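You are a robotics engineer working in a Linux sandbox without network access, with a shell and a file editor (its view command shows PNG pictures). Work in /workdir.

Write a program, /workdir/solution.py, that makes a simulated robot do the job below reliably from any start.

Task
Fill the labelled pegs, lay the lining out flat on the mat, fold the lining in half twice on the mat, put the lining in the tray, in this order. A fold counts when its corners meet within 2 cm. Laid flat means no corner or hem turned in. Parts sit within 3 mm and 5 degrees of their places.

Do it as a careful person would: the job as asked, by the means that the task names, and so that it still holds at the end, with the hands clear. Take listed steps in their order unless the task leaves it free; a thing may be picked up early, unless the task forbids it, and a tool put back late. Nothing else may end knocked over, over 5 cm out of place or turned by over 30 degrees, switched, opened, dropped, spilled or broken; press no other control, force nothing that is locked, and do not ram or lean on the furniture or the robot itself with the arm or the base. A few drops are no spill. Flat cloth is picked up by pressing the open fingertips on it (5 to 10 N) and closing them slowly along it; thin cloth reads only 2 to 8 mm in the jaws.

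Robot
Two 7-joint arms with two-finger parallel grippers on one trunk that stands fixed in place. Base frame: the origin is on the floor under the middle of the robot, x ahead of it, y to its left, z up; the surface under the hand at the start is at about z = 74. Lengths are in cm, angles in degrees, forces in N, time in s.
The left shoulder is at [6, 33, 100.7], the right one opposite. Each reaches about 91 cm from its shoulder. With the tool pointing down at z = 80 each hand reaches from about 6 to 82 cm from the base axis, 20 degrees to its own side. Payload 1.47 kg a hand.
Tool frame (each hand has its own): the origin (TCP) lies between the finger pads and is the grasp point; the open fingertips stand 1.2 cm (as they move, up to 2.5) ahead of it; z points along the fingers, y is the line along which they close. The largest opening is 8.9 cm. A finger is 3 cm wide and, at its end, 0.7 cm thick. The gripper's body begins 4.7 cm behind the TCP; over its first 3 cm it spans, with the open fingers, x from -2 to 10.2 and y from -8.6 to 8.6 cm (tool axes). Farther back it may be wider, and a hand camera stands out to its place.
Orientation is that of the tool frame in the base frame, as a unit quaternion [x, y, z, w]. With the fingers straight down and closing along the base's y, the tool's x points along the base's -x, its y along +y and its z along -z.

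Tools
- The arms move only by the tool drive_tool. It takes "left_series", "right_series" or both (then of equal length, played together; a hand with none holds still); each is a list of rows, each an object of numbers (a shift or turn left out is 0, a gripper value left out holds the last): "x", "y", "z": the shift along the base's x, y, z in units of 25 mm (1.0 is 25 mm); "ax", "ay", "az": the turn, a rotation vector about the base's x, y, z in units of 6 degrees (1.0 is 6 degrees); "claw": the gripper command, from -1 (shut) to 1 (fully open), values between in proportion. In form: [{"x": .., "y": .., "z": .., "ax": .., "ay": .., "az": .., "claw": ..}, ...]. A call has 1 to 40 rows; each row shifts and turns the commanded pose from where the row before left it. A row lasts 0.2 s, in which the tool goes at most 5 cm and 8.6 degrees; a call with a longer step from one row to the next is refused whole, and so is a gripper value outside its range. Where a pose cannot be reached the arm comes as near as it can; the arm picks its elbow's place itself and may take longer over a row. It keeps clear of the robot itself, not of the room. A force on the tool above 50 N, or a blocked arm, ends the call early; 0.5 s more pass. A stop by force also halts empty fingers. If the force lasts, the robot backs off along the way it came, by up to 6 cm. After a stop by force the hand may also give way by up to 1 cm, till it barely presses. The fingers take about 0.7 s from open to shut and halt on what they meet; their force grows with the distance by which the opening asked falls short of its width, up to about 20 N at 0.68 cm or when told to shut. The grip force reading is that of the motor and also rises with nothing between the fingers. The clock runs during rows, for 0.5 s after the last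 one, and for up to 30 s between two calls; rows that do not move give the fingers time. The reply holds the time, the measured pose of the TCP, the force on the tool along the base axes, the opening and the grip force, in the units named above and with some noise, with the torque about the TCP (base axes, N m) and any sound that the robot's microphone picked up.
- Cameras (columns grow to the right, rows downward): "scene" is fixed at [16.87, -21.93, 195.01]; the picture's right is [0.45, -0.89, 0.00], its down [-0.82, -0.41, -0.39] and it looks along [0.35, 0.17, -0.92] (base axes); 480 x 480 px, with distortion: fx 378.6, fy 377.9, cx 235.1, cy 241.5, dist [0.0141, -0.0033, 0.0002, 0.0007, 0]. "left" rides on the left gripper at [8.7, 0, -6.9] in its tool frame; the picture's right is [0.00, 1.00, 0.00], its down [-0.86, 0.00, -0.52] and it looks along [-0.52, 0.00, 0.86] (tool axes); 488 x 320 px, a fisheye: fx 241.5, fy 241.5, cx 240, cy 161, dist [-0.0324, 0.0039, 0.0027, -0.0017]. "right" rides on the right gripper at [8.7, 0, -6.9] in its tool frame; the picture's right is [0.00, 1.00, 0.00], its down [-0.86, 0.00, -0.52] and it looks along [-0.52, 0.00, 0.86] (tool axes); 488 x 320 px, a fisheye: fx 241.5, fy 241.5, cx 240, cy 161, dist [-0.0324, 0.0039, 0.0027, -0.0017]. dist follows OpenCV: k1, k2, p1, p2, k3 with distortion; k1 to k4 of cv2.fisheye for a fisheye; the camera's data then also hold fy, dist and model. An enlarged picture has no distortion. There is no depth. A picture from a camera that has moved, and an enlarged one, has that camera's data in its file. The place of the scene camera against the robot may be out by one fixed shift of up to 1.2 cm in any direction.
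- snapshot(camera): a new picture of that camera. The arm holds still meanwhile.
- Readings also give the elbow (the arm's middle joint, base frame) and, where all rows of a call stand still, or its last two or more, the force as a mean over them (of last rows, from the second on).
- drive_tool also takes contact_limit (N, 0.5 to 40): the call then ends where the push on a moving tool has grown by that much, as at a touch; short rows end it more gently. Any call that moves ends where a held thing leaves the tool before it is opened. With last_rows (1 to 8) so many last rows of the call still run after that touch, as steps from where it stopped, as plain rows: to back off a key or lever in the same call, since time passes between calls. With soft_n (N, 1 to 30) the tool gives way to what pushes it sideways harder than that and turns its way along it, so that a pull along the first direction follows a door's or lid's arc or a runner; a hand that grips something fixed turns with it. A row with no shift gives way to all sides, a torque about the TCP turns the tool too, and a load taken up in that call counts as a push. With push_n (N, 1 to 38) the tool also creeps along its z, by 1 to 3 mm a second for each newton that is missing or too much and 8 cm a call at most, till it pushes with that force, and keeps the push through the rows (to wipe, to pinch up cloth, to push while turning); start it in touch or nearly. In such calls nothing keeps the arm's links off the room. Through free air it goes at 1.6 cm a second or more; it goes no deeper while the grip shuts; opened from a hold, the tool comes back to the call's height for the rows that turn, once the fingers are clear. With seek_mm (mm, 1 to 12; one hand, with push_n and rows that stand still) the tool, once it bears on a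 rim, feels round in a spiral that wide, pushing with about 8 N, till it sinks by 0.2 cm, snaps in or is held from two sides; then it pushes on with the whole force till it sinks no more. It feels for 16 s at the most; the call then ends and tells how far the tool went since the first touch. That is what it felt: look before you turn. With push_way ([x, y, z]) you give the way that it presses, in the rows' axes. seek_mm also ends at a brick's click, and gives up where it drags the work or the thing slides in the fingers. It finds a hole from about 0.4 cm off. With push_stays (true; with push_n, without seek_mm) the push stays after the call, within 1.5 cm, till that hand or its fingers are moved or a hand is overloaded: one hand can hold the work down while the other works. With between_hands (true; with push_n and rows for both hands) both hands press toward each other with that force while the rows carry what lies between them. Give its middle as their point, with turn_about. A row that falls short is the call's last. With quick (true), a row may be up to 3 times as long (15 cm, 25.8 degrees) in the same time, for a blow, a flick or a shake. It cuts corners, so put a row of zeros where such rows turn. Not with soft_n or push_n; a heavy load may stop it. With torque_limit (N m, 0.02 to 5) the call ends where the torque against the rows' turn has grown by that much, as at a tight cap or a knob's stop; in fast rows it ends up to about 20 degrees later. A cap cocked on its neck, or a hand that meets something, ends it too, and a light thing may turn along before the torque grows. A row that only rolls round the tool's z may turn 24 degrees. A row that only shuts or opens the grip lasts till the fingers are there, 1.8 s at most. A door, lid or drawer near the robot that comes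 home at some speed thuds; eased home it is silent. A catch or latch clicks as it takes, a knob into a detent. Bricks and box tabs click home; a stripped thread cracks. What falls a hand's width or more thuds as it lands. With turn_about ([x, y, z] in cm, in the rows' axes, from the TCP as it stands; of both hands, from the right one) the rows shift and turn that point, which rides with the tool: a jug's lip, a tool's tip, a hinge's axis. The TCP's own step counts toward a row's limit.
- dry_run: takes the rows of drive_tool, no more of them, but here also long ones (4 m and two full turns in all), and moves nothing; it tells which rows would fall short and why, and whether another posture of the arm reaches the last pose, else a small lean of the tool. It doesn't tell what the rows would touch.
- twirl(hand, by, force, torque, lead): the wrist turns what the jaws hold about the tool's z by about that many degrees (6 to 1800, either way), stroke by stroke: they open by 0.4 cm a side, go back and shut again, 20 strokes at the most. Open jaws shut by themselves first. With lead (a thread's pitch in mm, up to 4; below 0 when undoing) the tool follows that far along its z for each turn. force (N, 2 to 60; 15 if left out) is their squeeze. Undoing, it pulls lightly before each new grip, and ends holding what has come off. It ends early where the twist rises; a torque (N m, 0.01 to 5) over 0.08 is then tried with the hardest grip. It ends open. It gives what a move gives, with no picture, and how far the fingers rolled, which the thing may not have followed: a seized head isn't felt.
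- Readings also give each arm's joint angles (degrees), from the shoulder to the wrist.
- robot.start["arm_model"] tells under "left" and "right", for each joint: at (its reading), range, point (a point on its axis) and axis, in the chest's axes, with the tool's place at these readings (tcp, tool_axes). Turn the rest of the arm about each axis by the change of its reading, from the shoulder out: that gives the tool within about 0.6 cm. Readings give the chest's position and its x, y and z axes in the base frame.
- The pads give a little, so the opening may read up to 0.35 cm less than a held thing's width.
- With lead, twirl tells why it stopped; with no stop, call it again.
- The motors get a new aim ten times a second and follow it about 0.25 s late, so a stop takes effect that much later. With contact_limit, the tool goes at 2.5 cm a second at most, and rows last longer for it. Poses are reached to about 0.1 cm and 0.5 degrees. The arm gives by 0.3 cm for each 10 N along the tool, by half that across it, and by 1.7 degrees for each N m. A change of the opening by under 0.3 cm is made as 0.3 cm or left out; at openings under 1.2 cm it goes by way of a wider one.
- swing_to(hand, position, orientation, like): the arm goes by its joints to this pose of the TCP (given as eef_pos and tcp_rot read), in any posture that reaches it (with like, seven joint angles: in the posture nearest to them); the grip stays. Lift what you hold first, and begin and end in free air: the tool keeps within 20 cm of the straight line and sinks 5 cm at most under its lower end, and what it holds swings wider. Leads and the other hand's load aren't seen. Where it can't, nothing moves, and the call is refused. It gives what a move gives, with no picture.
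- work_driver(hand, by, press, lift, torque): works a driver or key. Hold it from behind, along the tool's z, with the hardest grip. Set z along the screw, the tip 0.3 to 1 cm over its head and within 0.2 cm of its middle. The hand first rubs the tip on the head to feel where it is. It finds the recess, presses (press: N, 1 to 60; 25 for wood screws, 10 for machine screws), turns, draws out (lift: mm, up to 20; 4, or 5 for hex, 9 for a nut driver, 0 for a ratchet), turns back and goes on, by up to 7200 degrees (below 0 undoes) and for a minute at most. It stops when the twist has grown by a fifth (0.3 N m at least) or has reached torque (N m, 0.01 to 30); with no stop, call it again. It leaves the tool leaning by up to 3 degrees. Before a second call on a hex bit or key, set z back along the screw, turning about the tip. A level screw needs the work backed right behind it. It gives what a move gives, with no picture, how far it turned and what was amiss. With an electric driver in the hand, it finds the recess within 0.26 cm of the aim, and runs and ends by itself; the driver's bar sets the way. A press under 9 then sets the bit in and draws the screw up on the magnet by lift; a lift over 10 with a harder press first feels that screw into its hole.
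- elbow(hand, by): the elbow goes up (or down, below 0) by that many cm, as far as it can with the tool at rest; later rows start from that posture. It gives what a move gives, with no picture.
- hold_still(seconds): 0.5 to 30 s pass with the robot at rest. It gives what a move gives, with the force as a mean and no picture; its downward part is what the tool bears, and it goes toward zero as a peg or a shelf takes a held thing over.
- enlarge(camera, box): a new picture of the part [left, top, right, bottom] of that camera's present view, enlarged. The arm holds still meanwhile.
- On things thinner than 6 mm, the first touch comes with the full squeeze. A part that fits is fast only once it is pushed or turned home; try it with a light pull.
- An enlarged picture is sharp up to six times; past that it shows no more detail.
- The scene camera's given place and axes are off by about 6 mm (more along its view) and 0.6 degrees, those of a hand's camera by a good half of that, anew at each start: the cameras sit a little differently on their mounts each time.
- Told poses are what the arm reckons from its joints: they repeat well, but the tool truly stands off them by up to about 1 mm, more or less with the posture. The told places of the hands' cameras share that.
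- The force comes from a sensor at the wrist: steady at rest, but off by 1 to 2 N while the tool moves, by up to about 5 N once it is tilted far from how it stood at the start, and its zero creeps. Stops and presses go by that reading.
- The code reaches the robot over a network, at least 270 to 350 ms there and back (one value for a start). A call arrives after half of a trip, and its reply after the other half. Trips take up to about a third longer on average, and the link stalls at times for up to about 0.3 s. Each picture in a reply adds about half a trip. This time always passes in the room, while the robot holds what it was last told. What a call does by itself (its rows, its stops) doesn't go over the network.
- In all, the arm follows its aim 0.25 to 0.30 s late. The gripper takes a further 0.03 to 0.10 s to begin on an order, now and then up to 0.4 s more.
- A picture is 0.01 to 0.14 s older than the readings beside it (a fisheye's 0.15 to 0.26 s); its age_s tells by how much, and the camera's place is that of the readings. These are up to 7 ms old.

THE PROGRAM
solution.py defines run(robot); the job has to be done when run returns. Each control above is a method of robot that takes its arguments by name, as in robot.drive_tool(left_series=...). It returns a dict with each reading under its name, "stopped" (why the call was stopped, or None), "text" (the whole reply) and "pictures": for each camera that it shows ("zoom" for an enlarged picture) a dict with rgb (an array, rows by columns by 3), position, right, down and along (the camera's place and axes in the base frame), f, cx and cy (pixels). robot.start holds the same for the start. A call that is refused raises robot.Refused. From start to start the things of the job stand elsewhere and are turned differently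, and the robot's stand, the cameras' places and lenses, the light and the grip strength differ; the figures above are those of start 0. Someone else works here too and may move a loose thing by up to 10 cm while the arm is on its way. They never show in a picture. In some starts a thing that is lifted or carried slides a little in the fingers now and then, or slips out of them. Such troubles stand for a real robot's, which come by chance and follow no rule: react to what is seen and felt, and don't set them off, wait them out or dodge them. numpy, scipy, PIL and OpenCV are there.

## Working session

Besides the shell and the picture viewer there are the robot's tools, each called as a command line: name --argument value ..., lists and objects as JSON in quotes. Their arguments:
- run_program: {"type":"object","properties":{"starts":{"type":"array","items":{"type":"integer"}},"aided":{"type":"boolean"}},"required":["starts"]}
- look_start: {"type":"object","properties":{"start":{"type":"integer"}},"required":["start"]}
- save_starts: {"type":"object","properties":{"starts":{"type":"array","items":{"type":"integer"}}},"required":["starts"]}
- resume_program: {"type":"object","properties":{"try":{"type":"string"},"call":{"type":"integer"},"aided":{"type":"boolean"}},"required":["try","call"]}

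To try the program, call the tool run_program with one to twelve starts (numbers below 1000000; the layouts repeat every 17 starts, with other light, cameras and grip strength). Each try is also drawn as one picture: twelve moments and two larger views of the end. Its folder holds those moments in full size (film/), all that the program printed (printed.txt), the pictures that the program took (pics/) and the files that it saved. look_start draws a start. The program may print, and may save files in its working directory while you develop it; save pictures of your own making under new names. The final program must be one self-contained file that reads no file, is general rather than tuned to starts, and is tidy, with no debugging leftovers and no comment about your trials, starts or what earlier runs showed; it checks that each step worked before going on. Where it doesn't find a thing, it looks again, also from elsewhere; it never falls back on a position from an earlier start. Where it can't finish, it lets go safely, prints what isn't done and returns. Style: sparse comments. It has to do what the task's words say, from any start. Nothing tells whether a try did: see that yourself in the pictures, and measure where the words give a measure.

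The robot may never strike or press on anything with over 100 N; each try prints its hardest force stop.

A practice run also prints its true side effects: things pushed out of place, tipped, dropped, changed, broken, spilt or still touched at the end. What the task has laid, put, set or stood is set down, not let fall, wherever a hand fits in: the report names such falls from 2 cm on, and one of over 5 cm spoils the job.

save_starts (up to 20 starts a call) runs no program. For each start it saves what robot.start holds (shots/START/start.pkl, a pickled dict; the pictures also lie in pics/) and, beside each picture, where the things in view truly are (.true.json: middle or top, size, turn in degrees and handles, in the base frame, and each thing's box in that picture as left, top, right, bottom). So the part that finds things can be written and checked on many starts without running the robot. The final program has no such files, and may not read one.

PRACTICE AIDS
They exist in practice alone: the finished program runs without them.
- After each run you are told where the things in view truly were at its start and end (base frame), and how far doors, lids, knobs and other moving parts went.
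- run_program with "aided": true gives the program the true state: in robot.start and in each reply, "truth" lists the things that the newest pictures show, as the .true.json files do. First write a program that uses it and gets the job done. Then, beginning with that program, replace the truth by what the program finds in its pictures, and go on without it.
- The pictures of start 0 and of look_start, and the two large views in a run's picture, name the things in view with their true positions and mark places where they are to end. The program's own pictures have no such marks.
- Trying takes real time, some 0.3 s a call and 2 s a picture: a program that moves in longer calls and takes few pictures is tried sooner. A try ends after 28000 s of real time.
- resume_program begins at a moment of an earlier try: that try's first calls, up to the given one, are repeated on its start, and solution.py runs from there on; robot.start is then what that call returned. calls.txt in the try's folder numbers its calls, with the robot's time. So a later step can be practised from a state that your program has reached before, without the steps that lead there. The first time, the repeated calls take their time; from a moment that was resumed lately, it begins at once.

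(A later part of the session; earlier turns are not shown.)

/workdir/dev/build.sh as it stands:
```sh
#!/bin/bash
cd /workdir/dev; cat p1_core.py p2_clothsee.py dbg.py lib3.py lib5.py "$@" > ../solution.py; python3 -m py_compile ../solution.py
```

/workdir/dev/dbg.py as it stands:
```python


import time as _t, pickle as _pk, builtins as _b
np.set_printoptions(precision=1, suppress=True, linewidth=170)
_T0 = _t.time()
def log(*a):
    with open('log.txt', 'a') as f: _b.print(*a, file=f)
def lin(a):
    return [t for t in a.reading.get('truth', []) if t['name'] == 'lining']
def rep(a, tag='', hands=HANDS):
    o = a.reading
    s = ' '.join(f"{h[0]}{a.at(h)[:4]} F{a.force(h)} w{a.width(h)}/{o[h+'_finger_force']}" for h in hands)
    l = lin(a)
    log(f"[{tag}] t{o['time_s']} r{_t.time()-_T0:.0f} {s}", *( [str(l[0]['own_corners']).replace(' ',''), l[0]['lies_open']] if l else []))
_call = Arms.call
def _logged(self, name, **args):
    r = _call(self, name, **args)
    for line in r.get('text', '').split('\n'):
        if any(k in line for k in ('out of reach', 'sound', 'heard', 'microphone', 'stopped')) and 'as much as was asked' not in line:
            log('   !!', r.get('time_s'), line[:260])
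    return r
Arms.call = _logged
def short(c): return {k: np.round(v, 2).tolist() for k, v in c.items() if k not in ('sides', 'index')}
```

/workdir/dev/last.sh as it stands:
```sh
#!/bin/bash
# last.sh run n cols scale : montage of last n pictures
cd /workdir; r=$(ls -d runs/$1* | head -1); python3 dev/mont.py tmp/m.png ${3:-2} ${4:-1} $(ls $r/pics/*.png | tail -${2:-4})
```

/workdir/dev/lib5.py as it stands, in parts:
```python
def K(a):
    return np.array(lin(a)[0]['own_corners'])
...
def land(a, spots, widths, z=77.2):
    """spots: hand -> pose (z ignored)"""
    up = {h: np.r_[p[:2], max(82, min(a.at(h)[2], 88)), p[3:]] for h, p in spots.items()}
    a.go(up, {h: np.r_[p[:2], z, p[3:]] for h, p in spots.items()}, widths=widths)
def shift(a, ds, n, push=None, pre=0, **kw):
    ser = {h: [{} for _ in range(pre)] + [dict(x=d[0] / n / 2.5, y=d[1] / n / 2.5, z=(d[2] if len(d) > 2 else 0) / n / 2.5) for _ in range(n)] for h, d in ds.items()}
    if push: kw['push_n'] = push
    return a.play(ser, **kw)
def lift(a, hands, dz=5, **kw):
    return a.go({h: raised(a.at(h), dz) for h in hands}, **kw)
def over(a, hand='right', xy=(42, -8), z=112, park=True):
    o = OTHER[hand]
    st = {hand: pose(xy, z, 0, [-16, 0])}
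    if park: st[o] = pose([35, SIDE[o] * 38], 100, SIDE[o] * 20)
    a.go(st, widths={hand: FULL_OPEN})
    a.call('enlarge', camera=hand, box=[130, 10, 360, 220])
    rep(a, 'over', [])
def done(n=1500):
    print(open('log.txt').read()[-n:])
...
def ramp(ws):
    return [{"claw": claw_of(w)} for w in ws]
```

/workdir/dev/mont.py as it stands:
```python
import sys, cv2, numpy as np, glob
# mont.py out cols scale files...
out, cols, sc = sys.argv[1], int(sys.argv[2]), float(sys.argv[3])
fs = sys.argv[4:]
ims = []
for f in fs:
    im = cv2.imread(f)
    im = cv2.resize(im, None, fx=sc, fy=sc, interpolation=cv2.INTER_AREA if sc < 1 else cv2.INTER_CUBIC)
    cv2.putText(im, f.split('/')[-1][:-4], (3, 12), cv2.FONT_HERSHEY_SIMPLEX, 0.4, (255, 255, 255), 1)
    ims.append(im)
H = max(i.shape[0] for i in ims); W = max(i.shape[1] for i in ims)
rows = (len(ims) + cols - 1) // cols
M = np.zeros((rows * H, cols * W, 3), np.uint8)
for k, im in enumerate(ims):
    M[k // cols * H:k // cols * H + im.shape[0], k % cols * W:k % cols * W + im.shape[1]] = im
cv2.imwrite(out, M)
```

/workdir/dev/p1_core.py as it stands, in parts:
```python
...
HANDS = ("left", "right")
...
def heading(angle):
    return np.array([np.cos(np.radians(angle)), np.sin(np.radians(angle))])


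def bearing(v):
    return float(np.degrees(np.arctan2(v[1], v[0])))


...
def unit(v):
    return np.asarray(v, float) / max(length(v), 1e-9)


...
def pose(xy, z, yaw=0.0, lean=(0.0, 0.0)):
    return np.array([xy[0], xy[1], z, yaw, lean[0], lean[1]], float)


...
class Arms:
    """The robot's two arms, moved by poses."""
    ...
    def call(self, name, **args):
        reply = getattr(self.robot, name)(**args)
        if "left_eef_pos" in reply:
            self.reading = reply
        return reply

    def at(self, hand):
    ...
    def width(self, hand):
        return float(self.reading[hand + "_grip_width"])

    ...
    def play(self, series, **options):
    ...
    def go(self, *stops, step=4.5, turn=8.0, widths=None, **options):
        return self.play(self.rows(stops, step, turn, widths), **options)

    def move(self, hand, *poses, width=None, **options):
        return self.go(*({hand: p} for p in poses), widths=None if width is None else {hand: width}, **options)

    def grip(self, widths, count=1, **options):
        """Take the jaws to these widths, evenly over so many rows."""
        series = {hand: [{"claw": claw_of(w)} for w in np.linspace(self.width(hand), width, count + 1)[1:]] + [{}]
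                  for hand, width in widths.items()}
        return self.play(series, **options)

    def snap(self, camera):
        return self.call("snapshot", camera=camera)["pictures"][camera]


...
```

View /workdir/tmp/m.png

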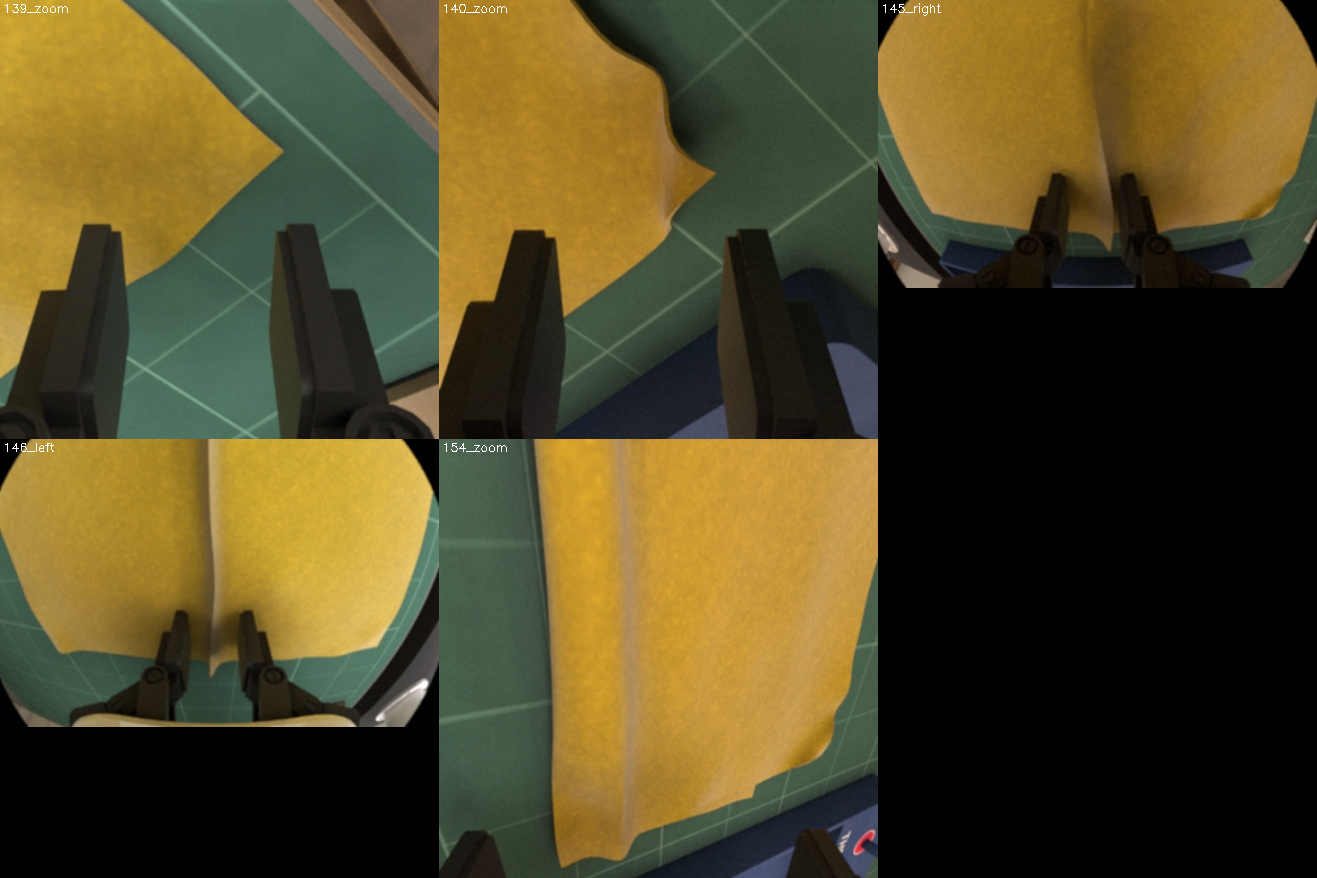

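```bash
cd /workdir/dev; tail -3 ../runs/019_start3/calls.txt
cat > e10.py <<'E'
def run(robot):
    a = Arms(robot)
    a.go({'right':pose([40,-22],92,-45),'left':pose([38,25],100,20)})
    k=K(a)[:,:2]
    for xy,d,push in (([39,-21],[-2.5,-1],2),([34.5,-21],[-2,0],4),([39,10],[2,0],4)):
        h='right'
        land(a,{h:pose(xy,0,-45)},{h:0},z=77.3)
        shift(a,{h:d},5,push=push,pre=6)
        rep(a,'slid',[h])
        lift(a,[h])
    over(a)
    done(3500)
E
./build.sh e10.py
```

```text
112 254.4 s drive_tool
113 256.1 s drive_tool
114 256.4 s enlarge
```

resume_program --try "019_start3" --call 112 --aided true

```text
start 3: the program ran to its end; ended at 281 s after 12 calls; force stops 0; side effects: none; picture: runs/020_start3/film.png
truly, at the start (base frame, cm): spool of red thread middle [31.9, 15.8, 77.3], turned -26.0 degrees; roll of teal binding middle [30.7, 33.3, 75.8], turned 163.0 degrees; roll of black webbing middle [32.5, 22.4, 76.0], turned -97.0 degrees; lining middle [49.7, 19.2, 76.0], its own corners [[46.0, 21.7, 74.1], [41.8, 11.9, 75.5], [58.5, 20.6, 74.1], [52.6, 33.5, 74.1]], 28% lying open; mat top [54.5, -8.0, 74.0], turned -90.0 degrees; tray top [37.7, -42.0, 74.5], turned -90.0 degrees; trimmings board middle [30.6, 25.6, 74.4], turned -102.0 degrees; leaflet middle [77.5, -13.3, 87.3], turned -72.0 degrees; tray middle [41.5, -42.0, 76.5], turned -90.0 degrees
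truly, at the end (base frame, cm): spool of red thread middle [32.0, 25.8, 77.3], turned -26.0 degrees; roll of teal binding middle [30.8, 43.3, 75.8], turned 163.0 degrees; roll of black webbing middle [32.6, 32.4, 76.0], turned -97.0 degrees; lining middle [36.4, -6.3, 74.3], its own corners [[47.5, 12.5, 74.1], [42.1, -25.5, 74.9], [37.2, -27.3, 74.1], [46.9, 10.9, 74.1]], 53% lying open; mat top [54.5, -8.0, 74.0], turned -90.0 degrees; tray top [37.7, -42.0, 74.5], turned -90.0 degrees; trimmings board middle [30.7, 35.6, 74.4], turned -102.0 degrees
[slid] t262.5 r166 r[ 36.6 -22.   76.7 -44.9] F[1.  0.3 3.1] w0.0/17.6 [[45.1,13.6,74.1],[44.6,-25.0,74.9],[39.8,-27.3,74.1],[44.8,12.0,74.1]] 0.54
[slid] t269.2 r181 r[ 32.6 -20.9  76.7 -45. ] F[0.9 0.3 3.1] w0.0/18.1 [[45.4,12.9,74.1],[42.4,-25.3,74.9],[37.7,-27.4,74.1],[45.0,11.3,74.1]] 0.53
[slid] t276.4 r202 r[ 41.   10.1  76.7 -45. ] F[-1.4 -0.5  5.6] w0.0/18.3 [[47.5,12.6,74.1],[42.1,-25.5,74.9],[37.2,-27.3,74.1],[46.9,11.0,74.1]] 0.53
[over] t280.1 r213  [[47.5,12.5,74.1],[42.1,-25.5,74.9],[37.2,-27.3,74.1],[46.9,10.9,74.1]] 0.53
```

```bash
cd /workdir; dev/last.sh 020 1 1 1.2
```

```text
(no output)
```

View /workdir/tmp/m.png

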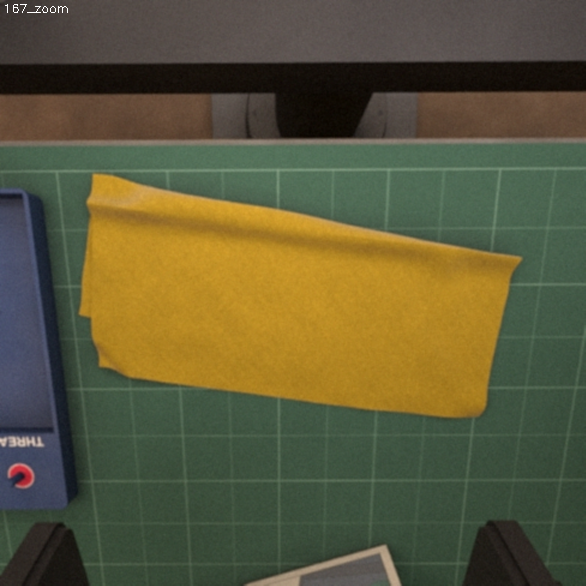

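```bash
cd /workdir/dev; sed -n 97,105p ../runs/019_start3/calls.txt
cat > e11.py <<'E'
PUSH,W,INS=12,6.2,3.2
def tq(a): return [np.round(a.reading[h+'_torque'],2).tolist() for h in HANDS]
def run(robot):
    a = Arms(robot)
    k0=K(a); k=k0[:,:2]
    ml,mr=(k[0]+k[3])/2,(k[1]+k[2])/2
    u=unit(ml-mr); y=bearing(u)
    land(a,{'left':pose(ml-INS*u,0,y),'right':pose(mr+INS*u,0,y-180)},{'left':W,'right':W},z=76.5)
    log(tq(a))
    a.play({h:[{}]*3 for h in HANDS}, push_n=PUSH)
    log(tq(a))
    for w in np.arange(W-1.2,-1,-1.2):
        a.play({h:ramp([w if w>1 else 0]) for h in HANDS}, push_n=PUSH)
        log(round(w,1),tq(a),[a.width(h) for h in HANDS],[a.reading[h+'_finger_force'] for h in HANDS],(K(a)-k0)[:,0],a.reading['time_s'])
        if w<=1: break
        a.call('enlarge',camera='right',box=[170,130,320,280])
    lift(a,HANDS,17,step=3)
    rep(a,'up')
    done(3500)
E
./build.sh e11.py
```

```text
97 220.9 s drive_tool
98 223.4 s drive_tool
99 225.2 s drive_tool
100 227.3 s drive_tool
101 227.7 s enlarge
102 228.1 s enlarge
103 230.8 s drive_tool
104 232.2 s drive_tool
105 235.1 s drive_tool
```

resume_program --try "019_start3" --call 102 --aided true

```text
start 3: the program ran to its end; ended at 248 s after 12 calls; force stops 0; side effects: bundle lining is still touched; picture: runs/021_start3/film.png
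truly, at the start (base frame, cm): spool of red thread middle [31.9, 15.8, 77.3], turned -26.0 degrees; roll of teal binding middle [30.7, 33.3, 75.8], turned 163.0 degrees; roll of black webbing middle [32.5, 22.4, 76.0], turned -97.0 degrees; lining middle [49.7, 19.2, 76.0], its own corners [[46.0, 21.7, 74.1], [41.8, 11.9, 75.5], [58.5, 20.6, 74.1], [52.6, 33.5, 74.1]], 28% lying open; mat top [54.5, -8.0, 74.0], turned -90.0 degrees; tray top [37.7, -42.0, 74.5], turned -90.0 degrees; trimmings board middle [30.6, 25.6, 74.4], turned -102.0 degrees; leaflet middle [77.5, -13.3, 87.3], turned -72.0 degrees; tray middle [41.5, -42.0, 76.5], turned -90.0 degrees
truly, at the end (base frame, cm): spool of red thread middle [32.0, 25.8, 77.3], turned -26.0 degrees; roll of teal binding middle [30.8, 43.3, 75.8], turned 163.0 degrees; roll of black webbing middle [32.6, 32.4, 76.0], turned -97.0 degrees; lining middle [41.1, -6.5, 83.9], its own corners [[41.1, 13.6, 77.2], [43.3, -24.6, 77.2], [42.6, -26.6, 79.3], [41.2, 12.5, 76.8]], 14% lying open; mat top [54.5, -8.0, 74.0], turned -90.0 degrees; tray middle [41.5, -42.0, 76.5], turned -90.0 degrees; trimmings board middle [30.7, 35.6, 74.4], turned -102.0 degrees; leaflet middle [77.5, -13.3, 87.3], turned -72.0 degrees
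[[0.04, 0.07, -0.03], [-0.03, 0.0, 0.0]]
[[0.22, 0.2, 0.0], [-0.15, 0.3, 0.0]]
5.0 [[0.22, 0.24, -0.02], [-0.09, 0.06, 0.0]] [5.13, 4.99] [3.8, 2.1] [-0.1 -0.1  1.   0.6] 233.7
3.8 [[0.19, 0.2, -0.04], [-0.05, 0.07, -0.03]] [3.92, 3.85] [2.9, 1.4] [-0.8 -0.6  1.7  1.1] 235.7
2.6 [[0.15, 0.11, -0.02], [-0.07, 0.11, -0.02]] [2.6, 2.55] [1.8, 0.7] [-1.5 -1.3  2.2  1.8] 237.6
1.4 [[0.16, 0.07, -0.03], [-0.06, 0.14, -0.03]] [1.28, 1.52] [1.1, 2.9] [-2.1 -1.6  2.9  2.5] 239.6
0.2 [[0.14, 0.0, -0.03], [-0.11, 0.04, 0.0]] [0.35, 0.68] [4.0, 16.5] [-2.8 -1.4  3.6  2.9] 246.0
[up] t248.1 r76 l[41.1 10.5 93.1 90. ] F[ 0.1 -0.3 -0.2] w0.33/2.9 r[ 41.1 -21.8  93.3 -89.8] F[-0.1  0.3  0.1] w0.33/7.9 [[40.8,13.6,77.3],[42.5,-24.7,77.2],[41.0,-26.8,79.2],[39.6,12.5,76.9]] 0.13
```

```bash
cd /workdir; dev/last.sh 021 4 4 0.7
```

```text
(no output)
```

View /workdir/tmp/m.png

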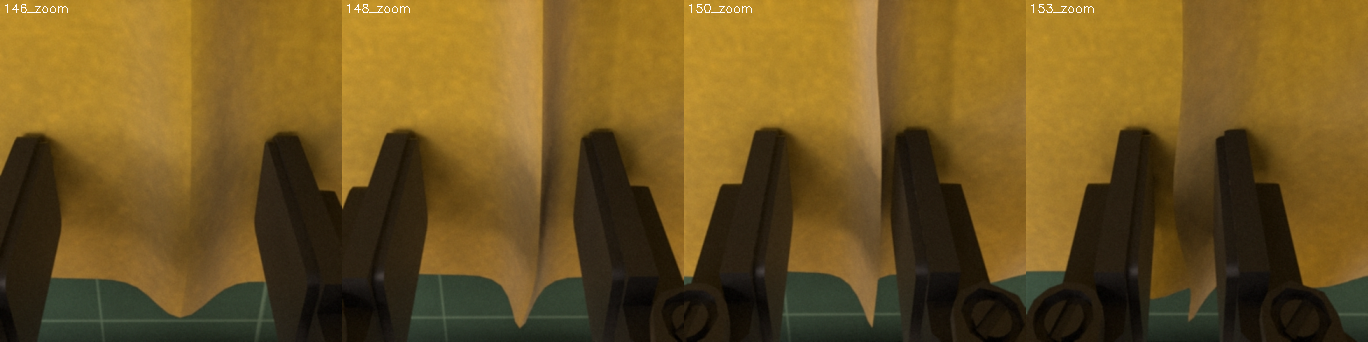

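```bash
cd /workdir/dev; 
cat > e11.py <<'E'
PUSH,W,INS=8,3.6,3.0
def tq(a): return [np.round(a.reading[h+'_torque'],2).tolist() for h in HANDS]
def run(robot):
    a = Arms(robot)
    k0=K(a); k=k0[:,:2]
    ml,mr=(k[0]+k[3])/2,(k[1]+k[2])/2
    u=unit(ml-mr); y=bearing(u)
    land(a,{'left':pose(ml-INS*u,0,y),'right':pose(mr+INS*u,0,y-180)},{'left':W,'right':W},z=76.8)
    a.play({h:[{}]*3 for h in HANDS}, push_n=PUSH)
    for w in np.arange(W-1.1,-1,-1.1):
        a.play({h:ramp([w if w>1 else 0]) for h in HANDS}, push_n=PUSH)
        log(round(w,1),tq(a),[a.width(h) for h in HANDS],[a.reading[h+'_finger_force'] for h in HANDS],(K(a)-k0)[:,0],a.reading['time_s'],lin(a)[0]['top_z'])
        if w<=1: break
        a.call('enlarge',camera='right',box=[170,130,320,280])
        a.call('enlarge',camera='left',box=[170,130,320,280])
    P={h:a.at(h) for h in HANDS}
    def S(dx,z,l=0): return {h:np.r_[p[0]+dx,p[1],z,p[3],l,0] for h,p in P.items()}
    a.go(S(0,85),S(12,95),step=2.5)
    rep(a,'up')
    a.go(S(12,92.5),S(6,91),S(0,86,15),S(-6,80,25),S(-7,78.3,25),step=2)
    rep(a,'down')
    a.grip({'left':3,'right':3},1)
    a.go(S(-9,82,25),S(-6,90,0),step=2)
    over(a)
    done(3500)
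E
./build.sh e11.py
```

```text
(no output)
```

resume_program --try "019_start3" --call 102 --aided true

```text
start 3: the program ran to its end; ended at 260 s after 15 calls; force stops 0; side effects: none; picture: runs/022_start3/film.png
truly, at the start (base frame, cm): spool of red thread middle [31.9, 15.8, 77.3], turned -26.0 degrees; roll of teal binding middle [30.7, 33.3, 75.8], turned 163.0 degrees; roll of black webbing middle [32.5, 22.4, 76.0], turned -97.0 degrees; lining middle [49.7, 19.2, 76.0], its own corners [[46.0, 21.7, 74.1], [41.8, 11.9, 75.5], [58.5, 20.6, 74.1], [52.6, 33.5, 74.1]], 28% lying open; mat top [54.5, -8.0, 74.0], turned -90.0 degrees; tray top [37.7, -42.0, 74.5], turned -90.0 degrees; trimmings board middle [30.6, 25.6, 74.4], turned -102.0 degrees; leaflet middle [77.5, -13.3, 87.3], turned -72.0 degrees; tray middle [41.5, -42.0, 76.5], turned -90.0 degrees
truly, at the end (base frame, cm): spool of red thread middle [32.0, 25.8, 77.3], turned -26.0 degrees; roll of teal binding middle [30.8, 43.3, 75.8], turned 163.0 degrees; roll of black webbing middle [32.6, 32.4, 76.0], turned -97.0 degrees; lining middle [40.8, -6.6, 74.3], its own corners [[48.5, 13.7, 74.1], [50.2, -24.7, 74.9], [43.7, -27.4, 74.1], [48.2, 12.1, 74.1]], 54% lying open; mat top [54.5, -8.0, 74.0], turned -90.0 degrees; tray top [37.7, -42.0, 74.5], turned -90.0 degrees; trimmings board middle [30.7, 35.6, 74.4], turned -102.0 degrees
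2.5 [[0.1, 0.03, -0.02], [-0.05, 0.01, 0.0]] [2.55, 2.53] [1.6, 1.2] [-0.2  0.   1.   0.4] 233.8 75.3
1.4 [[0.11, 0.09, -0.02], [-0.01, -0.02, -0.01]] [1.23, 1.41] [1.2, 1.5] [-0.9 -0.1  1.8  1. ] 236.3 75.6
0.3 [[0.11, 0.05, -0.01], [-0.04, 0.04, -0.01]] [0.29, 0.2] [9.1, 21.9] [-1.6 -0.6  3.5  1.6] 243.1 76.1
[up] t246.3 r42 l[53.1 10.8 94.7 90.2] F[ 0.  -1.  -0.4] w0.29/8.5 r[ 53.1 -22.   94.8 -89.8] F[0.2 1.  0. ] w0.2/22.0 [[54.2,13.8,78.0],[57.7,-23.0,77.9],[53.4,-26.9,81.2],[54.0,12.2,77.6]] 0.11
[down] t251.4 r55 l[34.3 10.5 78.3 90.5] F[-0.1 -0.3  0.1] w0.24/8.9 r[ 34.2 -21.9  78.3 -89.8] F[0.6 0.4 0.6] w0.2/22.0 [[48.6,14.0,74.1],[50.5,-24.5,74.9],[44.6,-27.0,74.1],[48.3,12.4,74.1]] 0.5
[over] t259.2 r64  [[48.5,13.7,74.1],[50.2,-24.7,74.9],[43.7,-27.4,74.1],[48.2,12.1,74.1]] 0.54
```

```bash
cd /workdir; dev/last.sh 022 5 3 0.8
```

```text
(no output)
```

View /workdir/tmp/m.png

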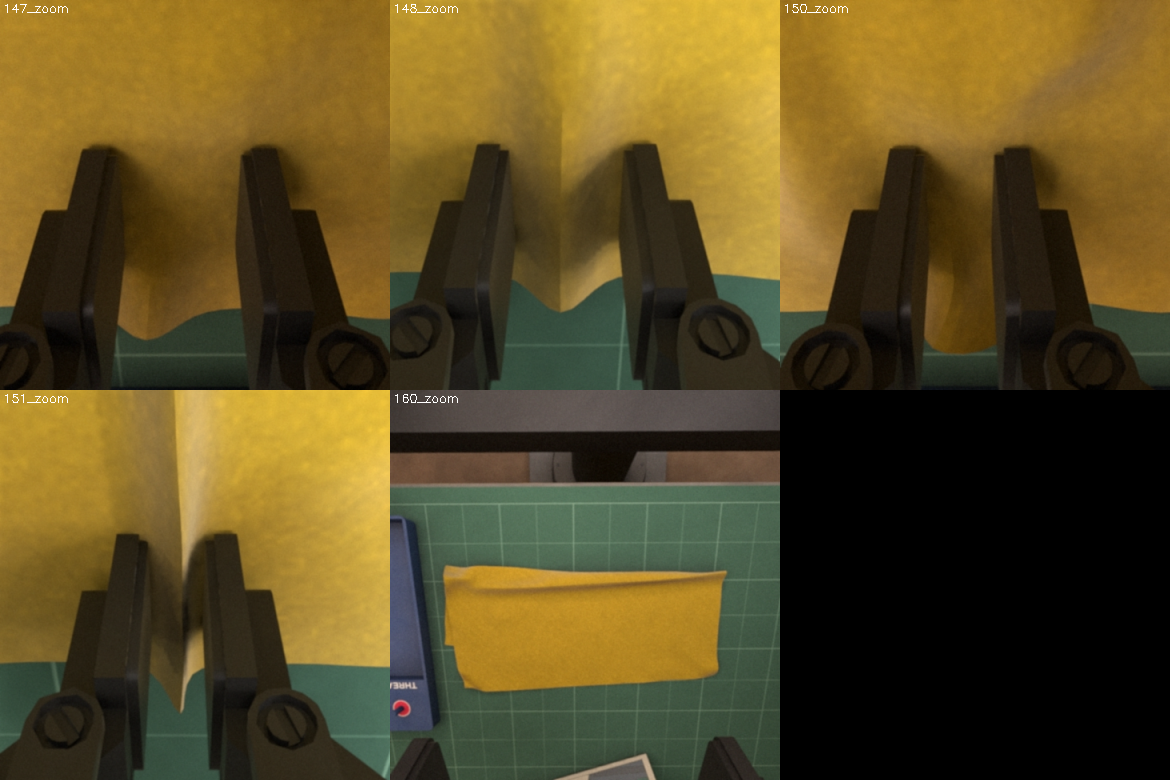

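```bash
cd /workdir/dev; 
cat > e11.py <<'E'
PUSH,W,INS=8,6.4,3.0
def run(robot):
    a = Arms(robot)
    k0=K(a); k=k0[:,:2]
    def st(t): log(t,[a.width(h) for h in HANDS],[a.reading[h+'_finger_force'] for h in HANDS],(K(a)-k0)[:,0],a.reading['time_s'],lin(a)[0]['top_z'])
    ml,mr=(k[0]+k[3])/2,(k[1]+k[2])/2
    u=unit(ml-mr); y=bearing(u)
    land(a,{'left':pose(ml-INS*u,0,y),'right':pose(mr+INS*u,0,y-180)},{'left':W,'right':W},z=76.4)
    a.play({h:[{}]*3+ramp(np.linspace(W,2.6,5)[1:]) for h in HANDS}, push_n=PUSH)
    st('tent')
    a.go({h:np.r_[a.at(h)[:2],76.9,a.at(h)[3:]] for h in HANDS})
    rep(a,'eased')
    a.call('enlarge',camera='right',box=[170,130,320,280])
    a.grip({'left':0,'right':0},1)
    st('shut')
    a.snap('right')
    P={h:a.at(h) for h in HANDS}
    def S(dx,z,l=0): return {h:np.r_[p[0]+dx,p[1],z,p[3],l,0] for h,p in P.items()}
    a.go(S(0,85),S(12,95),step=2.5)
    rep(a,'up')
    a.go(S(12,92.5),S(6,91),S(0,86,15),S(-6,80,25),S(-7,78.3,25),step=2)
    rep(a,'down')
    a.grip({'left':3,'right':3},1)
    a.go(S(-9,82,25),S(-6,90,0),step=2)
    over(a)
    done(3500)
E
./build.sh e11.py
```

```text
(no output)
```

resume_program --try "019_start3" --call 102 --aided true

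```text
start 3: the program ran to its end; ended at 256 s after 12 calls; force stops 0; side effects: none; picture: runs/023_start3/film.png
truly, at the start (base frame, cm): spool of red thread middle [31.9, 15.8, 77.3], turned -26.0 degrees; roll of teal binding middle [30.7, 33.3, 75.8], turned 163.0 degrees; roll of black webbing middle [32.5, 22.4, 76.0], turned -97.0 degrees; lining middle [49.7, 19.2, 76.0], its own corners [[46.0, 21.7, 74.1], [41.8, 11.9, 75.5], [58.5, 20.6, 74.1], [52.6, 33.5, 74.1]], 28% lying open; mat top [54.5, -8.0, 74.0], turned -90.0 degrees; tray top [37.7, -42.0, 74.5], turned -90.0 degrees; trimmings board middle [30.6, 25.6, 74.4], turned -102.0 degrees; leaflet middle [77.5, -13.3, 87.3], turned -72.0 degrees; tray middle [41.5, -42.0, 76.5], turned -90.0 degrees
truly, at the end (base frame, cm): spool of red thread middle [32.0, 25.8, 77.3], turned -26.0 degrees; roll of teal binding middle [30.8, 43.3, 75.8], turned 163.0 degrees; roll of black webbing middle [32.6, 32.4, 76.0], turned -97.0 degrees; lining middle [38.7, -6.0, 74.4], its own corners [[45.4, 14.3, 74.1], [47.8, -24.0, 74.9], [44.5, -25.8, 74.1], [45.0, 13.1, 74.1]], 50% lying open; mat top [54.5, -8.0, 74.0], turned -90.0 degrees; tray top [37.7, -42.0, 74.5], turned -90.0 degrees; trimmings board middle [30.7, 35.6, 74.4], turned -102.0 degrees
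tent [2.49, 2.53] [0.8, 0.8] [-1.7 -1.5  2.4  1.8] 235.2 75.9
[eased] t236.3 r13 l[41.3 10.6 76.7 90.2] F[ 0.4 -0.8  4.4] w2.44/1.2 r[ 41.2 -21.9  76.7 -89.8] F[ 0.9 -0.1  3.3] w2.49/0.1 [[55.3,13.8,74.1],[55.2,-24.8,74.9],[27.8,-25.6,74.1],[27.1,13.8,74.2]] 0.87
shut [0.24, 0.55] [22.3, 15.1] [-3.5 -1.4  3.5  3. ] 238.8 77.2
[up] t243.1 r33 l[53.1 10.7 94.9 90.2] F[ 0.2 -1.  -0.4] w0.24/22.4 r[ 53.  -22.   94.6 -89.7] F[0.  0.7 0. ] w0.33/10.3 [[53.1,14.2,80.0],[53.2,-24.1,78.2],[52.5,-26.1,80.4],[53.2,13.0,79.4]] 0.1
[down] t247.4 r58 l[34.1 10.7 78.3 90.1] F[ 0.1 -0.4 -0.2] w0.24/22.4 r[ 34.4 -21.8  78.3 -89.8] F[0.5 0.3 0.5] w0.33/9.9 [[45.5,14.4,74.1],[47.8,-24.0,74.9],[44.5,-25.8,74.1],[45.1,13.1,74.1]] 0.43
[over] t255.8 r76  [[45.4,14.3,74.1],[47.8,-24.0,74.9],[44.5,-25.8,74.1],[45.0,13.1,74.1]] 0.5
```

```bash
cd /workdir; dev/last.sh 023 3 3 0.9
```

```text
(no output)
```

View /workdir/tmp/m.png

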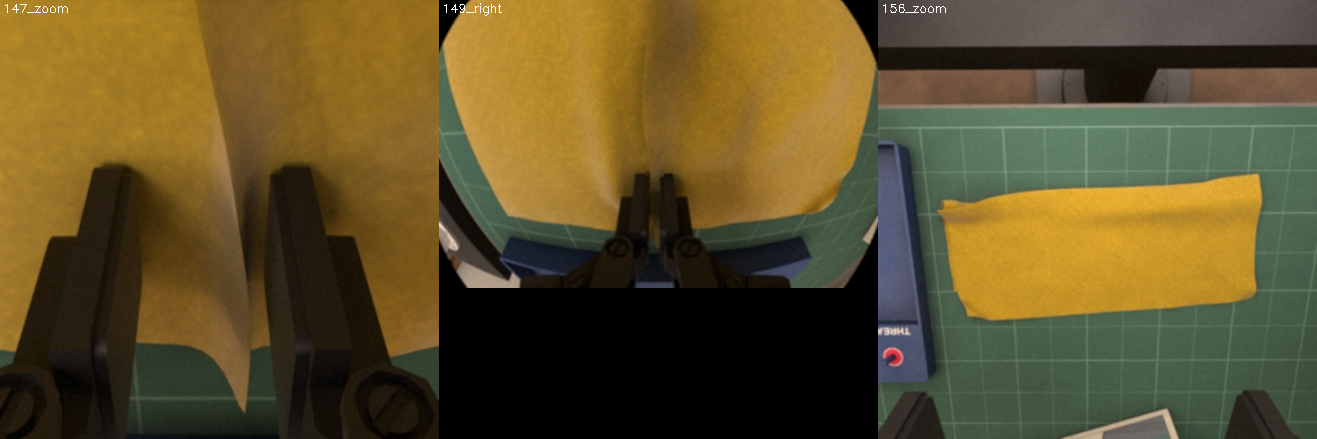

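```bash
cd /workdir/dev; 
python3 - <<'E'
s=open('e11.py').read()
s=s.replace("a.go({h:np.r_[a.at(h)[:2],76.9,a.at(h)[3:]] for h in HANDS})","lift(a,HANDS,0.8)")
open('e11.py','w').write(s)
E
./build.sh e11.py; sed -n 103,106p ../runs/023_start3/calls.txt
```

```text
103 231.6 s drive_tool
104 235.2 s drive_tool
105 236.3 s drive_tool
106 236.6 s enlarge
```

resume_program --try "019_start3" --call 102 --aided true

```text
start 3: the program ran to its end; ended at 255 s after 12 calls; force stops 0; side effects: none; picture: runs/024_start3/film.png
truly, at the start (base frame, cm): spool of red thread middle [31.9, 15.8, 77.3], turned -26.0 degrees; roll of teal binding middle [30.7, 33.3, 75.8], turned 163.0 degrees; roll of black webbing middle [32.5, 22.4, 76.0], turned -97.0 degrees; lining middle [49.7, 19.2, 76.0], its own corners [[46.0, 21.7, 74.1], [41.8, 11.9, 75.5], [58.5, 20.6, 74.1], [52.6, 33.5, 74.1]], 28% lying open; mat top [54.5, -8.0, 74.0], turned -90.0 degrees; tray top [37.7, -42.0, 74.5], turned -90.0 degrees; trimmings board middle [30.6, 25.6, 74.4], turned -102.0 degrees; leaflet middle [77.5, -13.3, 87.3], turned -72.0 degrees; tray middle [41.5, -42.0, 76.5], turned -90.0 degrees
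truly, at the end (base frame, cm): spool of red thread middle [32.0, 25.8, 77.3], turned -26.0 degrees; roll of teal binding middle [30.8, 43.3, 75.8], turned 163.0 degrees; roll of black webbing middle [32.6, 32.4, 76.0], turned -97.0 degrees; lining middle [41.9, -5.9, 74.2], its own corners [[48.9, 13.9, 74.1], [49.1, -24.6, 75.1], [49.9, -25.3, 74.1], [48.3, 14.3, 74.3]], 52% lying open; mat top [54.5, -8.0, 74.0], turned -90.0 degrees; tray top [37.7, -42.0, 74.5], turned -90.0 degrees; trimmings board middle [30.7, 35.6, 74.4], turned -102.0 degrees
tent [2.49, 2.53] [0.8, 0.8] [-1.7 -1.5  2.4  1.8] 235.2 75.9
   !! 236.3 stopped in row 1 (left hand): the held thing left the tool; the commanded pose is now the measured one
[eased] t236.3 r14 l[41.1 10.7 77.1 90.3] F[ 0.1 -0.4  0.1] w2.44/0.0 r[ 41.2 -22.   77.2 -89.8] F[0.  0.3 0. ] w2.49/0.1 [[55.2,13.8,74.1],[55.3,-24.8,74.9],[27.5,-25.4,74.1],[27.0,13.8,74.1]] 0.88
shut [0.24, 0.2] [22.3, 21.6] [-1.7 -2.1  1.2  1.6] 238.5 76.1
[up] t242.0 r29 l[53.2 10.7 95.  90.3] F[ 0.  -0.4 -0.1] w0.24/21.8 r[ 53.1 -21.9  95.  -89.8] F[-0.1  0.4  0. ] w0.2/21.8 [[54.4,13.9,78.1],[54.4,-24.6,78.2],[53.4,-25.3,77.1],[54.3,14.1,78.1]] 0.11
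[down] t246.1 r44 l[34.1 10.7 78.3 90.3] F[-0.2 -0.1  0.2] w0.24/21.8 r[ 34.2 -22.2  78.2 -90. ] F[0.8 0.3 0.2] w0.2/21.9 [[48.9,13.9,74.1],[49.1,-24.6,75.1],[49.9,-25.3,74.1],[48.3,14.3,74.3]] 0.5
[over] t254.5 r59  [[48.9,13.9,74.1],[49.1,-24.6,75.1],[49.9,-25.3,74.1],[48.3,14.3,74.3]] 0.52
```

```bash
cd /workdir; dev/last.sh 024 3 3 0.9
```

```text
(no output)
```

View /workdir/tmp/m.png

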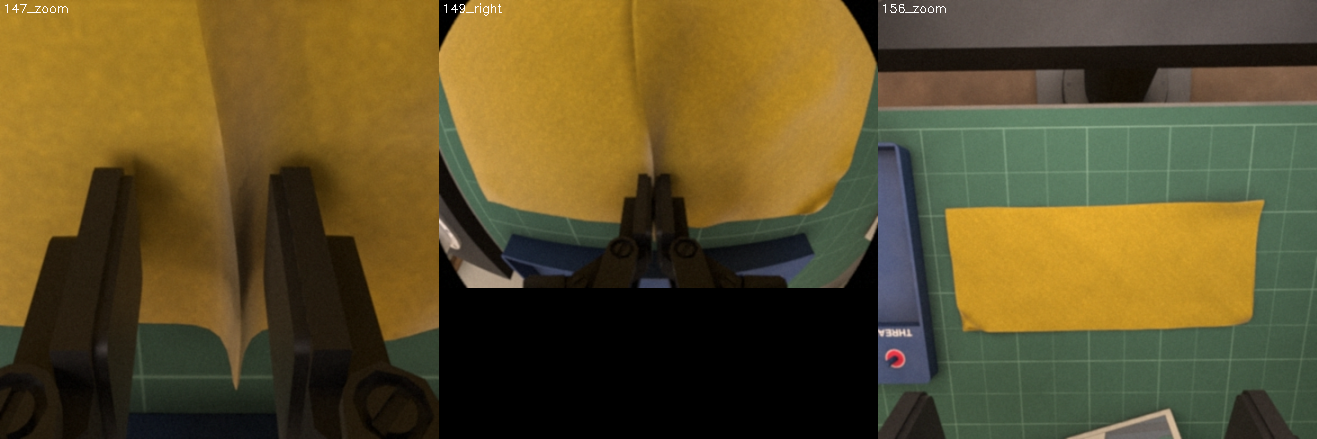

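```bash
cd /workdir/dev
tail -2 ../runs/024_start3/calls.txt
cat > e12.py <<'E'
PUSH,W=8,6.4
def run(robot):
    a = Arms(robot)
    k0=K(a); k=k0[:,:2]
    h='right'
    def st(t): log(t,a.width(h),a.reading[h+'_finger_force'],(K(a)-k0)[:,1],a.reading['time_s'],lin(a)[0]['top_z'])
    l,r=(k[0]+k[3])/2,(k[1]+k[2])/2
    u=unit(l-r); y=bearing(u)-90
    c=(l+r)/2-8*heading(y)
    land(a,{h:pose(c,0,y)},{h:W},z=76.6)
    a.play({h:[{}]*3+ramp(np.linspace(W,2.6,5)[1:])}, push_n=PUSH)
    st('tent')
    lift(a,[h],0.8)
    a.call('enlarge',camera='right',box=[150,70,340,280])
    a.grip({h:0},1)
    st('shut')
    p=a.at(h)
    def S(dy,z,l=0): return np.r_[p[0],p[1]+dy,z,p[3],0,l]
    a.move(h,S(0,85),S(8,98),step=2.5)
    rep(a,'up',[h])
    a.snap('left')
    a.move(h,S(8,95),S(2,94),S(-5,88),S(-10,80),S(-11,77.3),step=2)
    rep(a,'down',[h])
    a.grip({h:3},1)
    lift(a,[h],8)
    over(a)
    log(lin(a)[0])
    done(3500)
E
./build.sh e12.py
```

```text
113 254.5 s drive_tool
114 254.8 s enlarge
```

resume_program --try "024_start3" --call 114 --aided true

```text
start 3: the program ran to its end; ended at 280 s after 12 calls; force stops 0; side effects: none; picture: runs/025_start3/film.png
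truly, at the start (base frame, cm): spool of red thread middle [31.9, 15.8, 77.3], turned -26.0 degrees; roll of teal binding middle [30.7, 33.3, 75.8], turned 163.0 degrees; roll of black webbing middle [32.5, 22.4, 76.0], turned -97.0 degrees; lining middle [49.7, 19.2, 76.0], its own corners [[46.0, 21.7, 74.1], [41.8, 11.9, 75.5], [58.5, 20.6, 74.1], [52.6, 33.5, 74.1]], 28% lying open; mat top [54.5, -8.0, 74.0], turned -90.0 degrees; tray top [37.7, -42.0, 74.5], turned -90.0 degrees; trimmings board middle [30.6, 25.6, 74.4], turned -102.0 degrees; leaflet middle [77.5, -13.3, 87.3], turned -72.0 degrees; tray middle [41.5, -42.0, 76.5], turned -90.0 degrees
truly, at the end (base frame, cm): spool of red thread middle [32.0, 25.8, 77.3], turned -26.0 degrees; roll of teal binding middle [30.8, 43.3, 75.8], turned 163.0 degrees; roll of black webbing middle [32.6, 32.4, 76.0], turned -97.0 degrees; lining middle [41.0, -9.8, 74.7], its own corners [[48.0, -0.2, 74.1], [46.8, -3.3, 74.1], [47.0, 0.9, 74.1], [46.7, 1.2, 75.0]], 26% lying open; mat top [54.5, -8.0, 74.0], turned -90.0 degrees; tray top [37.7, -42.0, 74.5], turned -90.0 degrees; trimmings board middle [30.7, 35.6, 74.4], turned -102.0 degrees
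tent 2.49 1.4 [-1.7  1.9  1.8 -1.7] 261.9 76.2
   !! 263.0 stopped in row 1 (right hand): the held thing left the tool; the commanded pose is now the measured one
shut 0.48 22.4 [-2.7  2.5  2.4 -1.7] 265.1 77.5
[up] t268.2 r89 r[41.   2.5 97.9  1.6] F[ 0.1 -0.1  0. ] w0.35/22.4 [[47.4,4.1,78.2],[47.3,1.6,78.1],[46.6,2.6,75.9],[45.7,4.2,76.0]] 0.06
[down] t273.1 r105 r[ 41.3 -16.3  77.5   1.6] F[1.1 0.9 6.4] w0.35/21.4 [[48.0,-0.2,74.1],[46.8,-3.3,74.1],[47.0,0.9,74.1],[46.7,1.2,75.0]] 0.24
[over] t279.2 r117  [[48.0,-0.2,74.1],[46.8,-3.3,74.1],[47.0,0.9,74.1],[46.7,1.2,75.0]] 0.26
{'name': 'lining', 'centre': [41.0, -9.8, 74.7], 'corners': [[32.6, -0.7, 75.6], [34.1, -19.9, 75.6], [49.1, -19.6, 75.6], [47.0, 0.9, 74.1]], 'top_z': 77.3, 'own_corners': [[48.0, -0.2, 74.1], [46.8, -3.3, 74.1], [47.0, 0.9, 74.1], [46.7, 1.2, 75.0]], 'lies_open': 0.26}
```

```bash
cd /workdir; dev/last.sh 025 3 3 0.9
```

```text
(no output)
```

View /workdir/tmp/m.png

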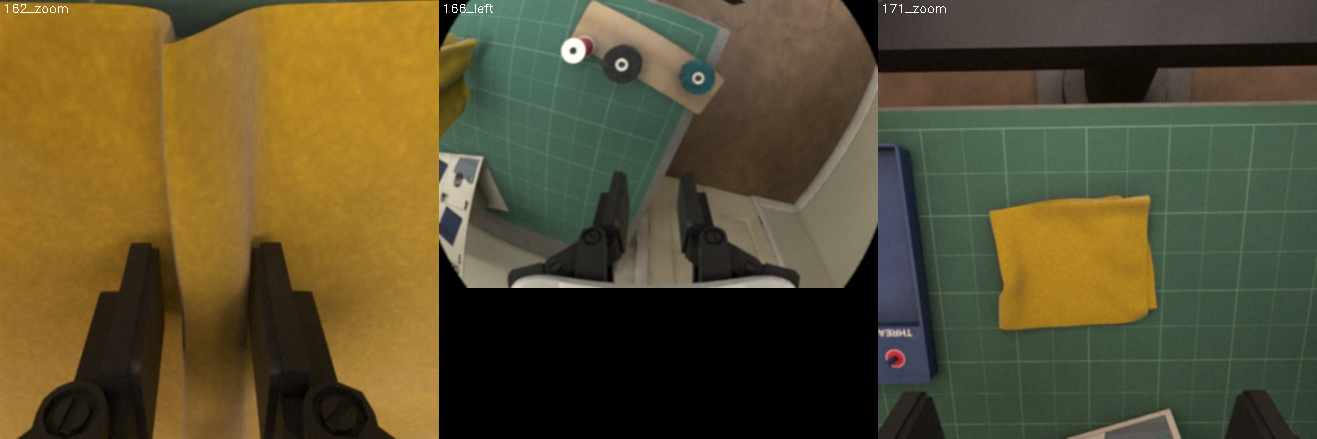

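```bash
cd /workdir/dev
cat > e12.py <<'E'
PUSH,W=8,7.4
def run(robot):
    a = Arms(robot)
    k0=K(a); k=k0[:,:2]
    h='right'
    def st(t): log(t,a.width(h),a.reading[h+'_finger_force'],(K(a)-k0)[:,1],a.reading['time_s'],lin(a)[0]['top_z'])
    l,r=(k[0]+k[3])/2,(k[1]+k[2])/2
    u=unit(l-r); y=bearing(u)-90
    c=(l+r)/2-6.5*heading(y)
    land(a,{h:pose(c,0,y)},{h:W},z=76.4)
    a.play({h:[{}]*3+ramp(np.linspace(W,2.4,6)[1:])}, push_n=PUSH)
    st('tent')
    lift(a,[h],0.8)
    p=a.at(h)
    def S(dy,z,l=0,dx=0): return np.r_[p[0]+dx,p[1]+dy,z,p[3],0,l]
    a.move(h,S(0,77.0))
    a.grip({h:0},1)
    st('shut')
    a.move(h,S(0,85),S(18,98),step=2.5)
    a.move('left',pose([45,45],95,20,[0,-45]))
    rep(a,'up',[h])
    a.snap('left')
    a.move(h,S(18,95),S(12,94),S(4,88),S(-4,80),S(-9,77.8),step=2)
    rep(a,'down',[h])
    a.grip({h:3},1)
    lift(a,[h],8)
    a.call('enlarge',camera='right',box=[120,30,370,280])
    rep(a,'released',[h]); log(lin(a)[0]['top_z'])
    a.move(h,S(-9,77.5),width=4)
    a.grip({h:0},1)
    rep(a,'regrip',[h])
    def T(y,z,l=0): return pose([39.2,y],z,0,[0,l])
    a.move(h,S(-7,84),T(-8,92),T(-14,95),step=2)
    rep(a,'hang',[h])
    a.move(h,T(-24,93),T(-36,88),T(-46,82),T(-50.5,79),step=2)
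    rep(a,'tray',[h])
    a.grip({h:2.5},1)
    lift(a,[h],8)
    over(a,xy=(38,-36),z=105,park=False)
    log(lin(a)[0])
    done(3500)
E
./build.sh e12.py
```

```text
(no output)
```

resume_program --try "024_start3" --call 114 --aided true

```text
start 3: the program ran to its end; ended at 298 s after 20 calls; force stops 0; side effects: none; picture: runs/026_start3/film.png
truly, at the start (base frame, cm): spool of red thread middle [31.9, 15.8, 77.3], turned -26.0 degrees; roll of teal binding middle [30.7, 33.3, 75.8], turned 163.0 degrees; roll of black webbing middle [32.5, 22.4, 76.0], turned -97.0 degrees; lining middle [49.7, 19.2, 76.0], its own corners [[46.0, 21.7, 74.1], [41.8, 11.9, 75.5], [58.5, 20.6, 74.1], [52.6, 33.5, 74.1]], 28% lying open; mat top [54.5, -8.0, 74.0], turned -90.0 degrees; tray top [37.7, -42.0, 74.5], turned -90.0 degrees; trimmings board middle [30.6, 25.6, 74.4], turned -102.0 degrees; leaflet middle [77.5, -13.3, 87.3], turned -72.0 degrees; tray middle [41.5, -42.0, 76.5], turned -90.0 degrees
truly, at the end (base frame, cm): spool of red thread middle [32.0, 25.8, 77.3], turned -26.0 degrees; roll of teal binding middle [30.8, 43.3, 75.8], turned 163.0 degrees; roll of black webbing middle [32.6, 32.4, 76.0], turned -97.0 degrees; lining middle [38.9, -42.6, 75.0], its own corners [[47.6, -35.0, 74.6], [46.4, -34.6, 74.9], [46.1, -33.8, 74.9], [44.6, -30.1, 75.4]], 28% lying open; mat top [54.5, -8.0, 74.0], turned -90.0 degrees; tray top [37.7, -42.0, 74.5], turned -90.0 degrees; trimmings board middle [30.7, 35.6, 74.4], turned -102.0 degrees; tray middle [41.5, -42.0, 76.5], turned -90.0 degrees
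tent 2.49 1.7 [-2.3  2.6  2.6 -1.8] 262.1 77.9
   !! 263.3 stopped in row 1 (right hand): the held thing left the tool; the commanded pose is now the measured one
shut 0.55 22.0 [-2.7  3.7  3.7 -1.7] 266.1 77.6
[up] t272.0 r70 r[42.5 12.6 97.9  1.5] F[0.1 0.  0. ] w0.55/22.0 [[50.6,14.6,79.7],[48.4,10.2,79.7],[49.4,11.9,78.2],[48.1,13.9,75.0]] 0.07
[down] t277.3 r102 r[ 42.6 -14.4  77.9   1.6] F[0.1 0.5 1.5] w0.55/21.5 [[50.0,1.7,74.1],[47.7,-0.9,74.1],[48.3,2.2,74.1],[46.7,6.0,75.4]] 0.26
[released] t280.1 r111 r[ 42.6 -14.4  85.9   1.5] F[0.3 0.1 0.7] w2.97/0.0 [[50.3,1.9,74.1],[47.7,-0.9,74.1],[48.3,2.2,74.1],[46.7,6.0,75.3]] 0.28
77.7
[regrip] t283.5 r121 r[ 42.5 -14.4  77.5   1.5] F[0.1 0.1 0.6] w0.55/21.6 [[50.3,1.5,74.1],[47.7,-0.9,74.1],[48.3,2.2,74.1],[46.5,5.9,75.3]] 0.26
[hang] t287.0 r135 r[ 39.2 -14.1  95.   -0.1] F[ 0.1  0.  -0.1] w0.55/22.0 [[47.6,-14.1,76.9],[44.5,-16.9,76.4],[46.2,-16.2,75.1],[46.0,-10.6,74.1]] 0.09
[tray] t292.2 r156 r[ 39.2 -50.5  79.1  -0.1] F[0.2 0.4 0.2] w0.55/22.0 [[47.6,-35.1,74.6],[46.4,-34.6,74.9],[46.1,-33.8,74.9],[44.6,-30.2,75.4]] 0.26
[over] t297.1 r165  [[47.6,-35.0,74.6],[46.4,-34.6,74.9],[46.1,-33.8,74.9],[44.6,-30.1,75.4]] 0.28
{'name': 'lining', 'centre': [38.9, -42.6, 75.0], 'corners': [[31.8, -31.8, 75.2], [30.9, -52.8, 74.9], [46.2, -52.6, 75.1], [44.6, -30.1, 75.4]], 'top_z': 77.8, 'own_corners': [[47.6, -35.0, 74.6], [46.4, -34.6, 74.9], [46.1, -33.8, 74.9], [44.6, -30.1, 75.4]], 'lies_open': 0.28}
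```

```bash
cd /workdir; dev/last.sh 026 3 3 0.9
```

```text
(no output)
```

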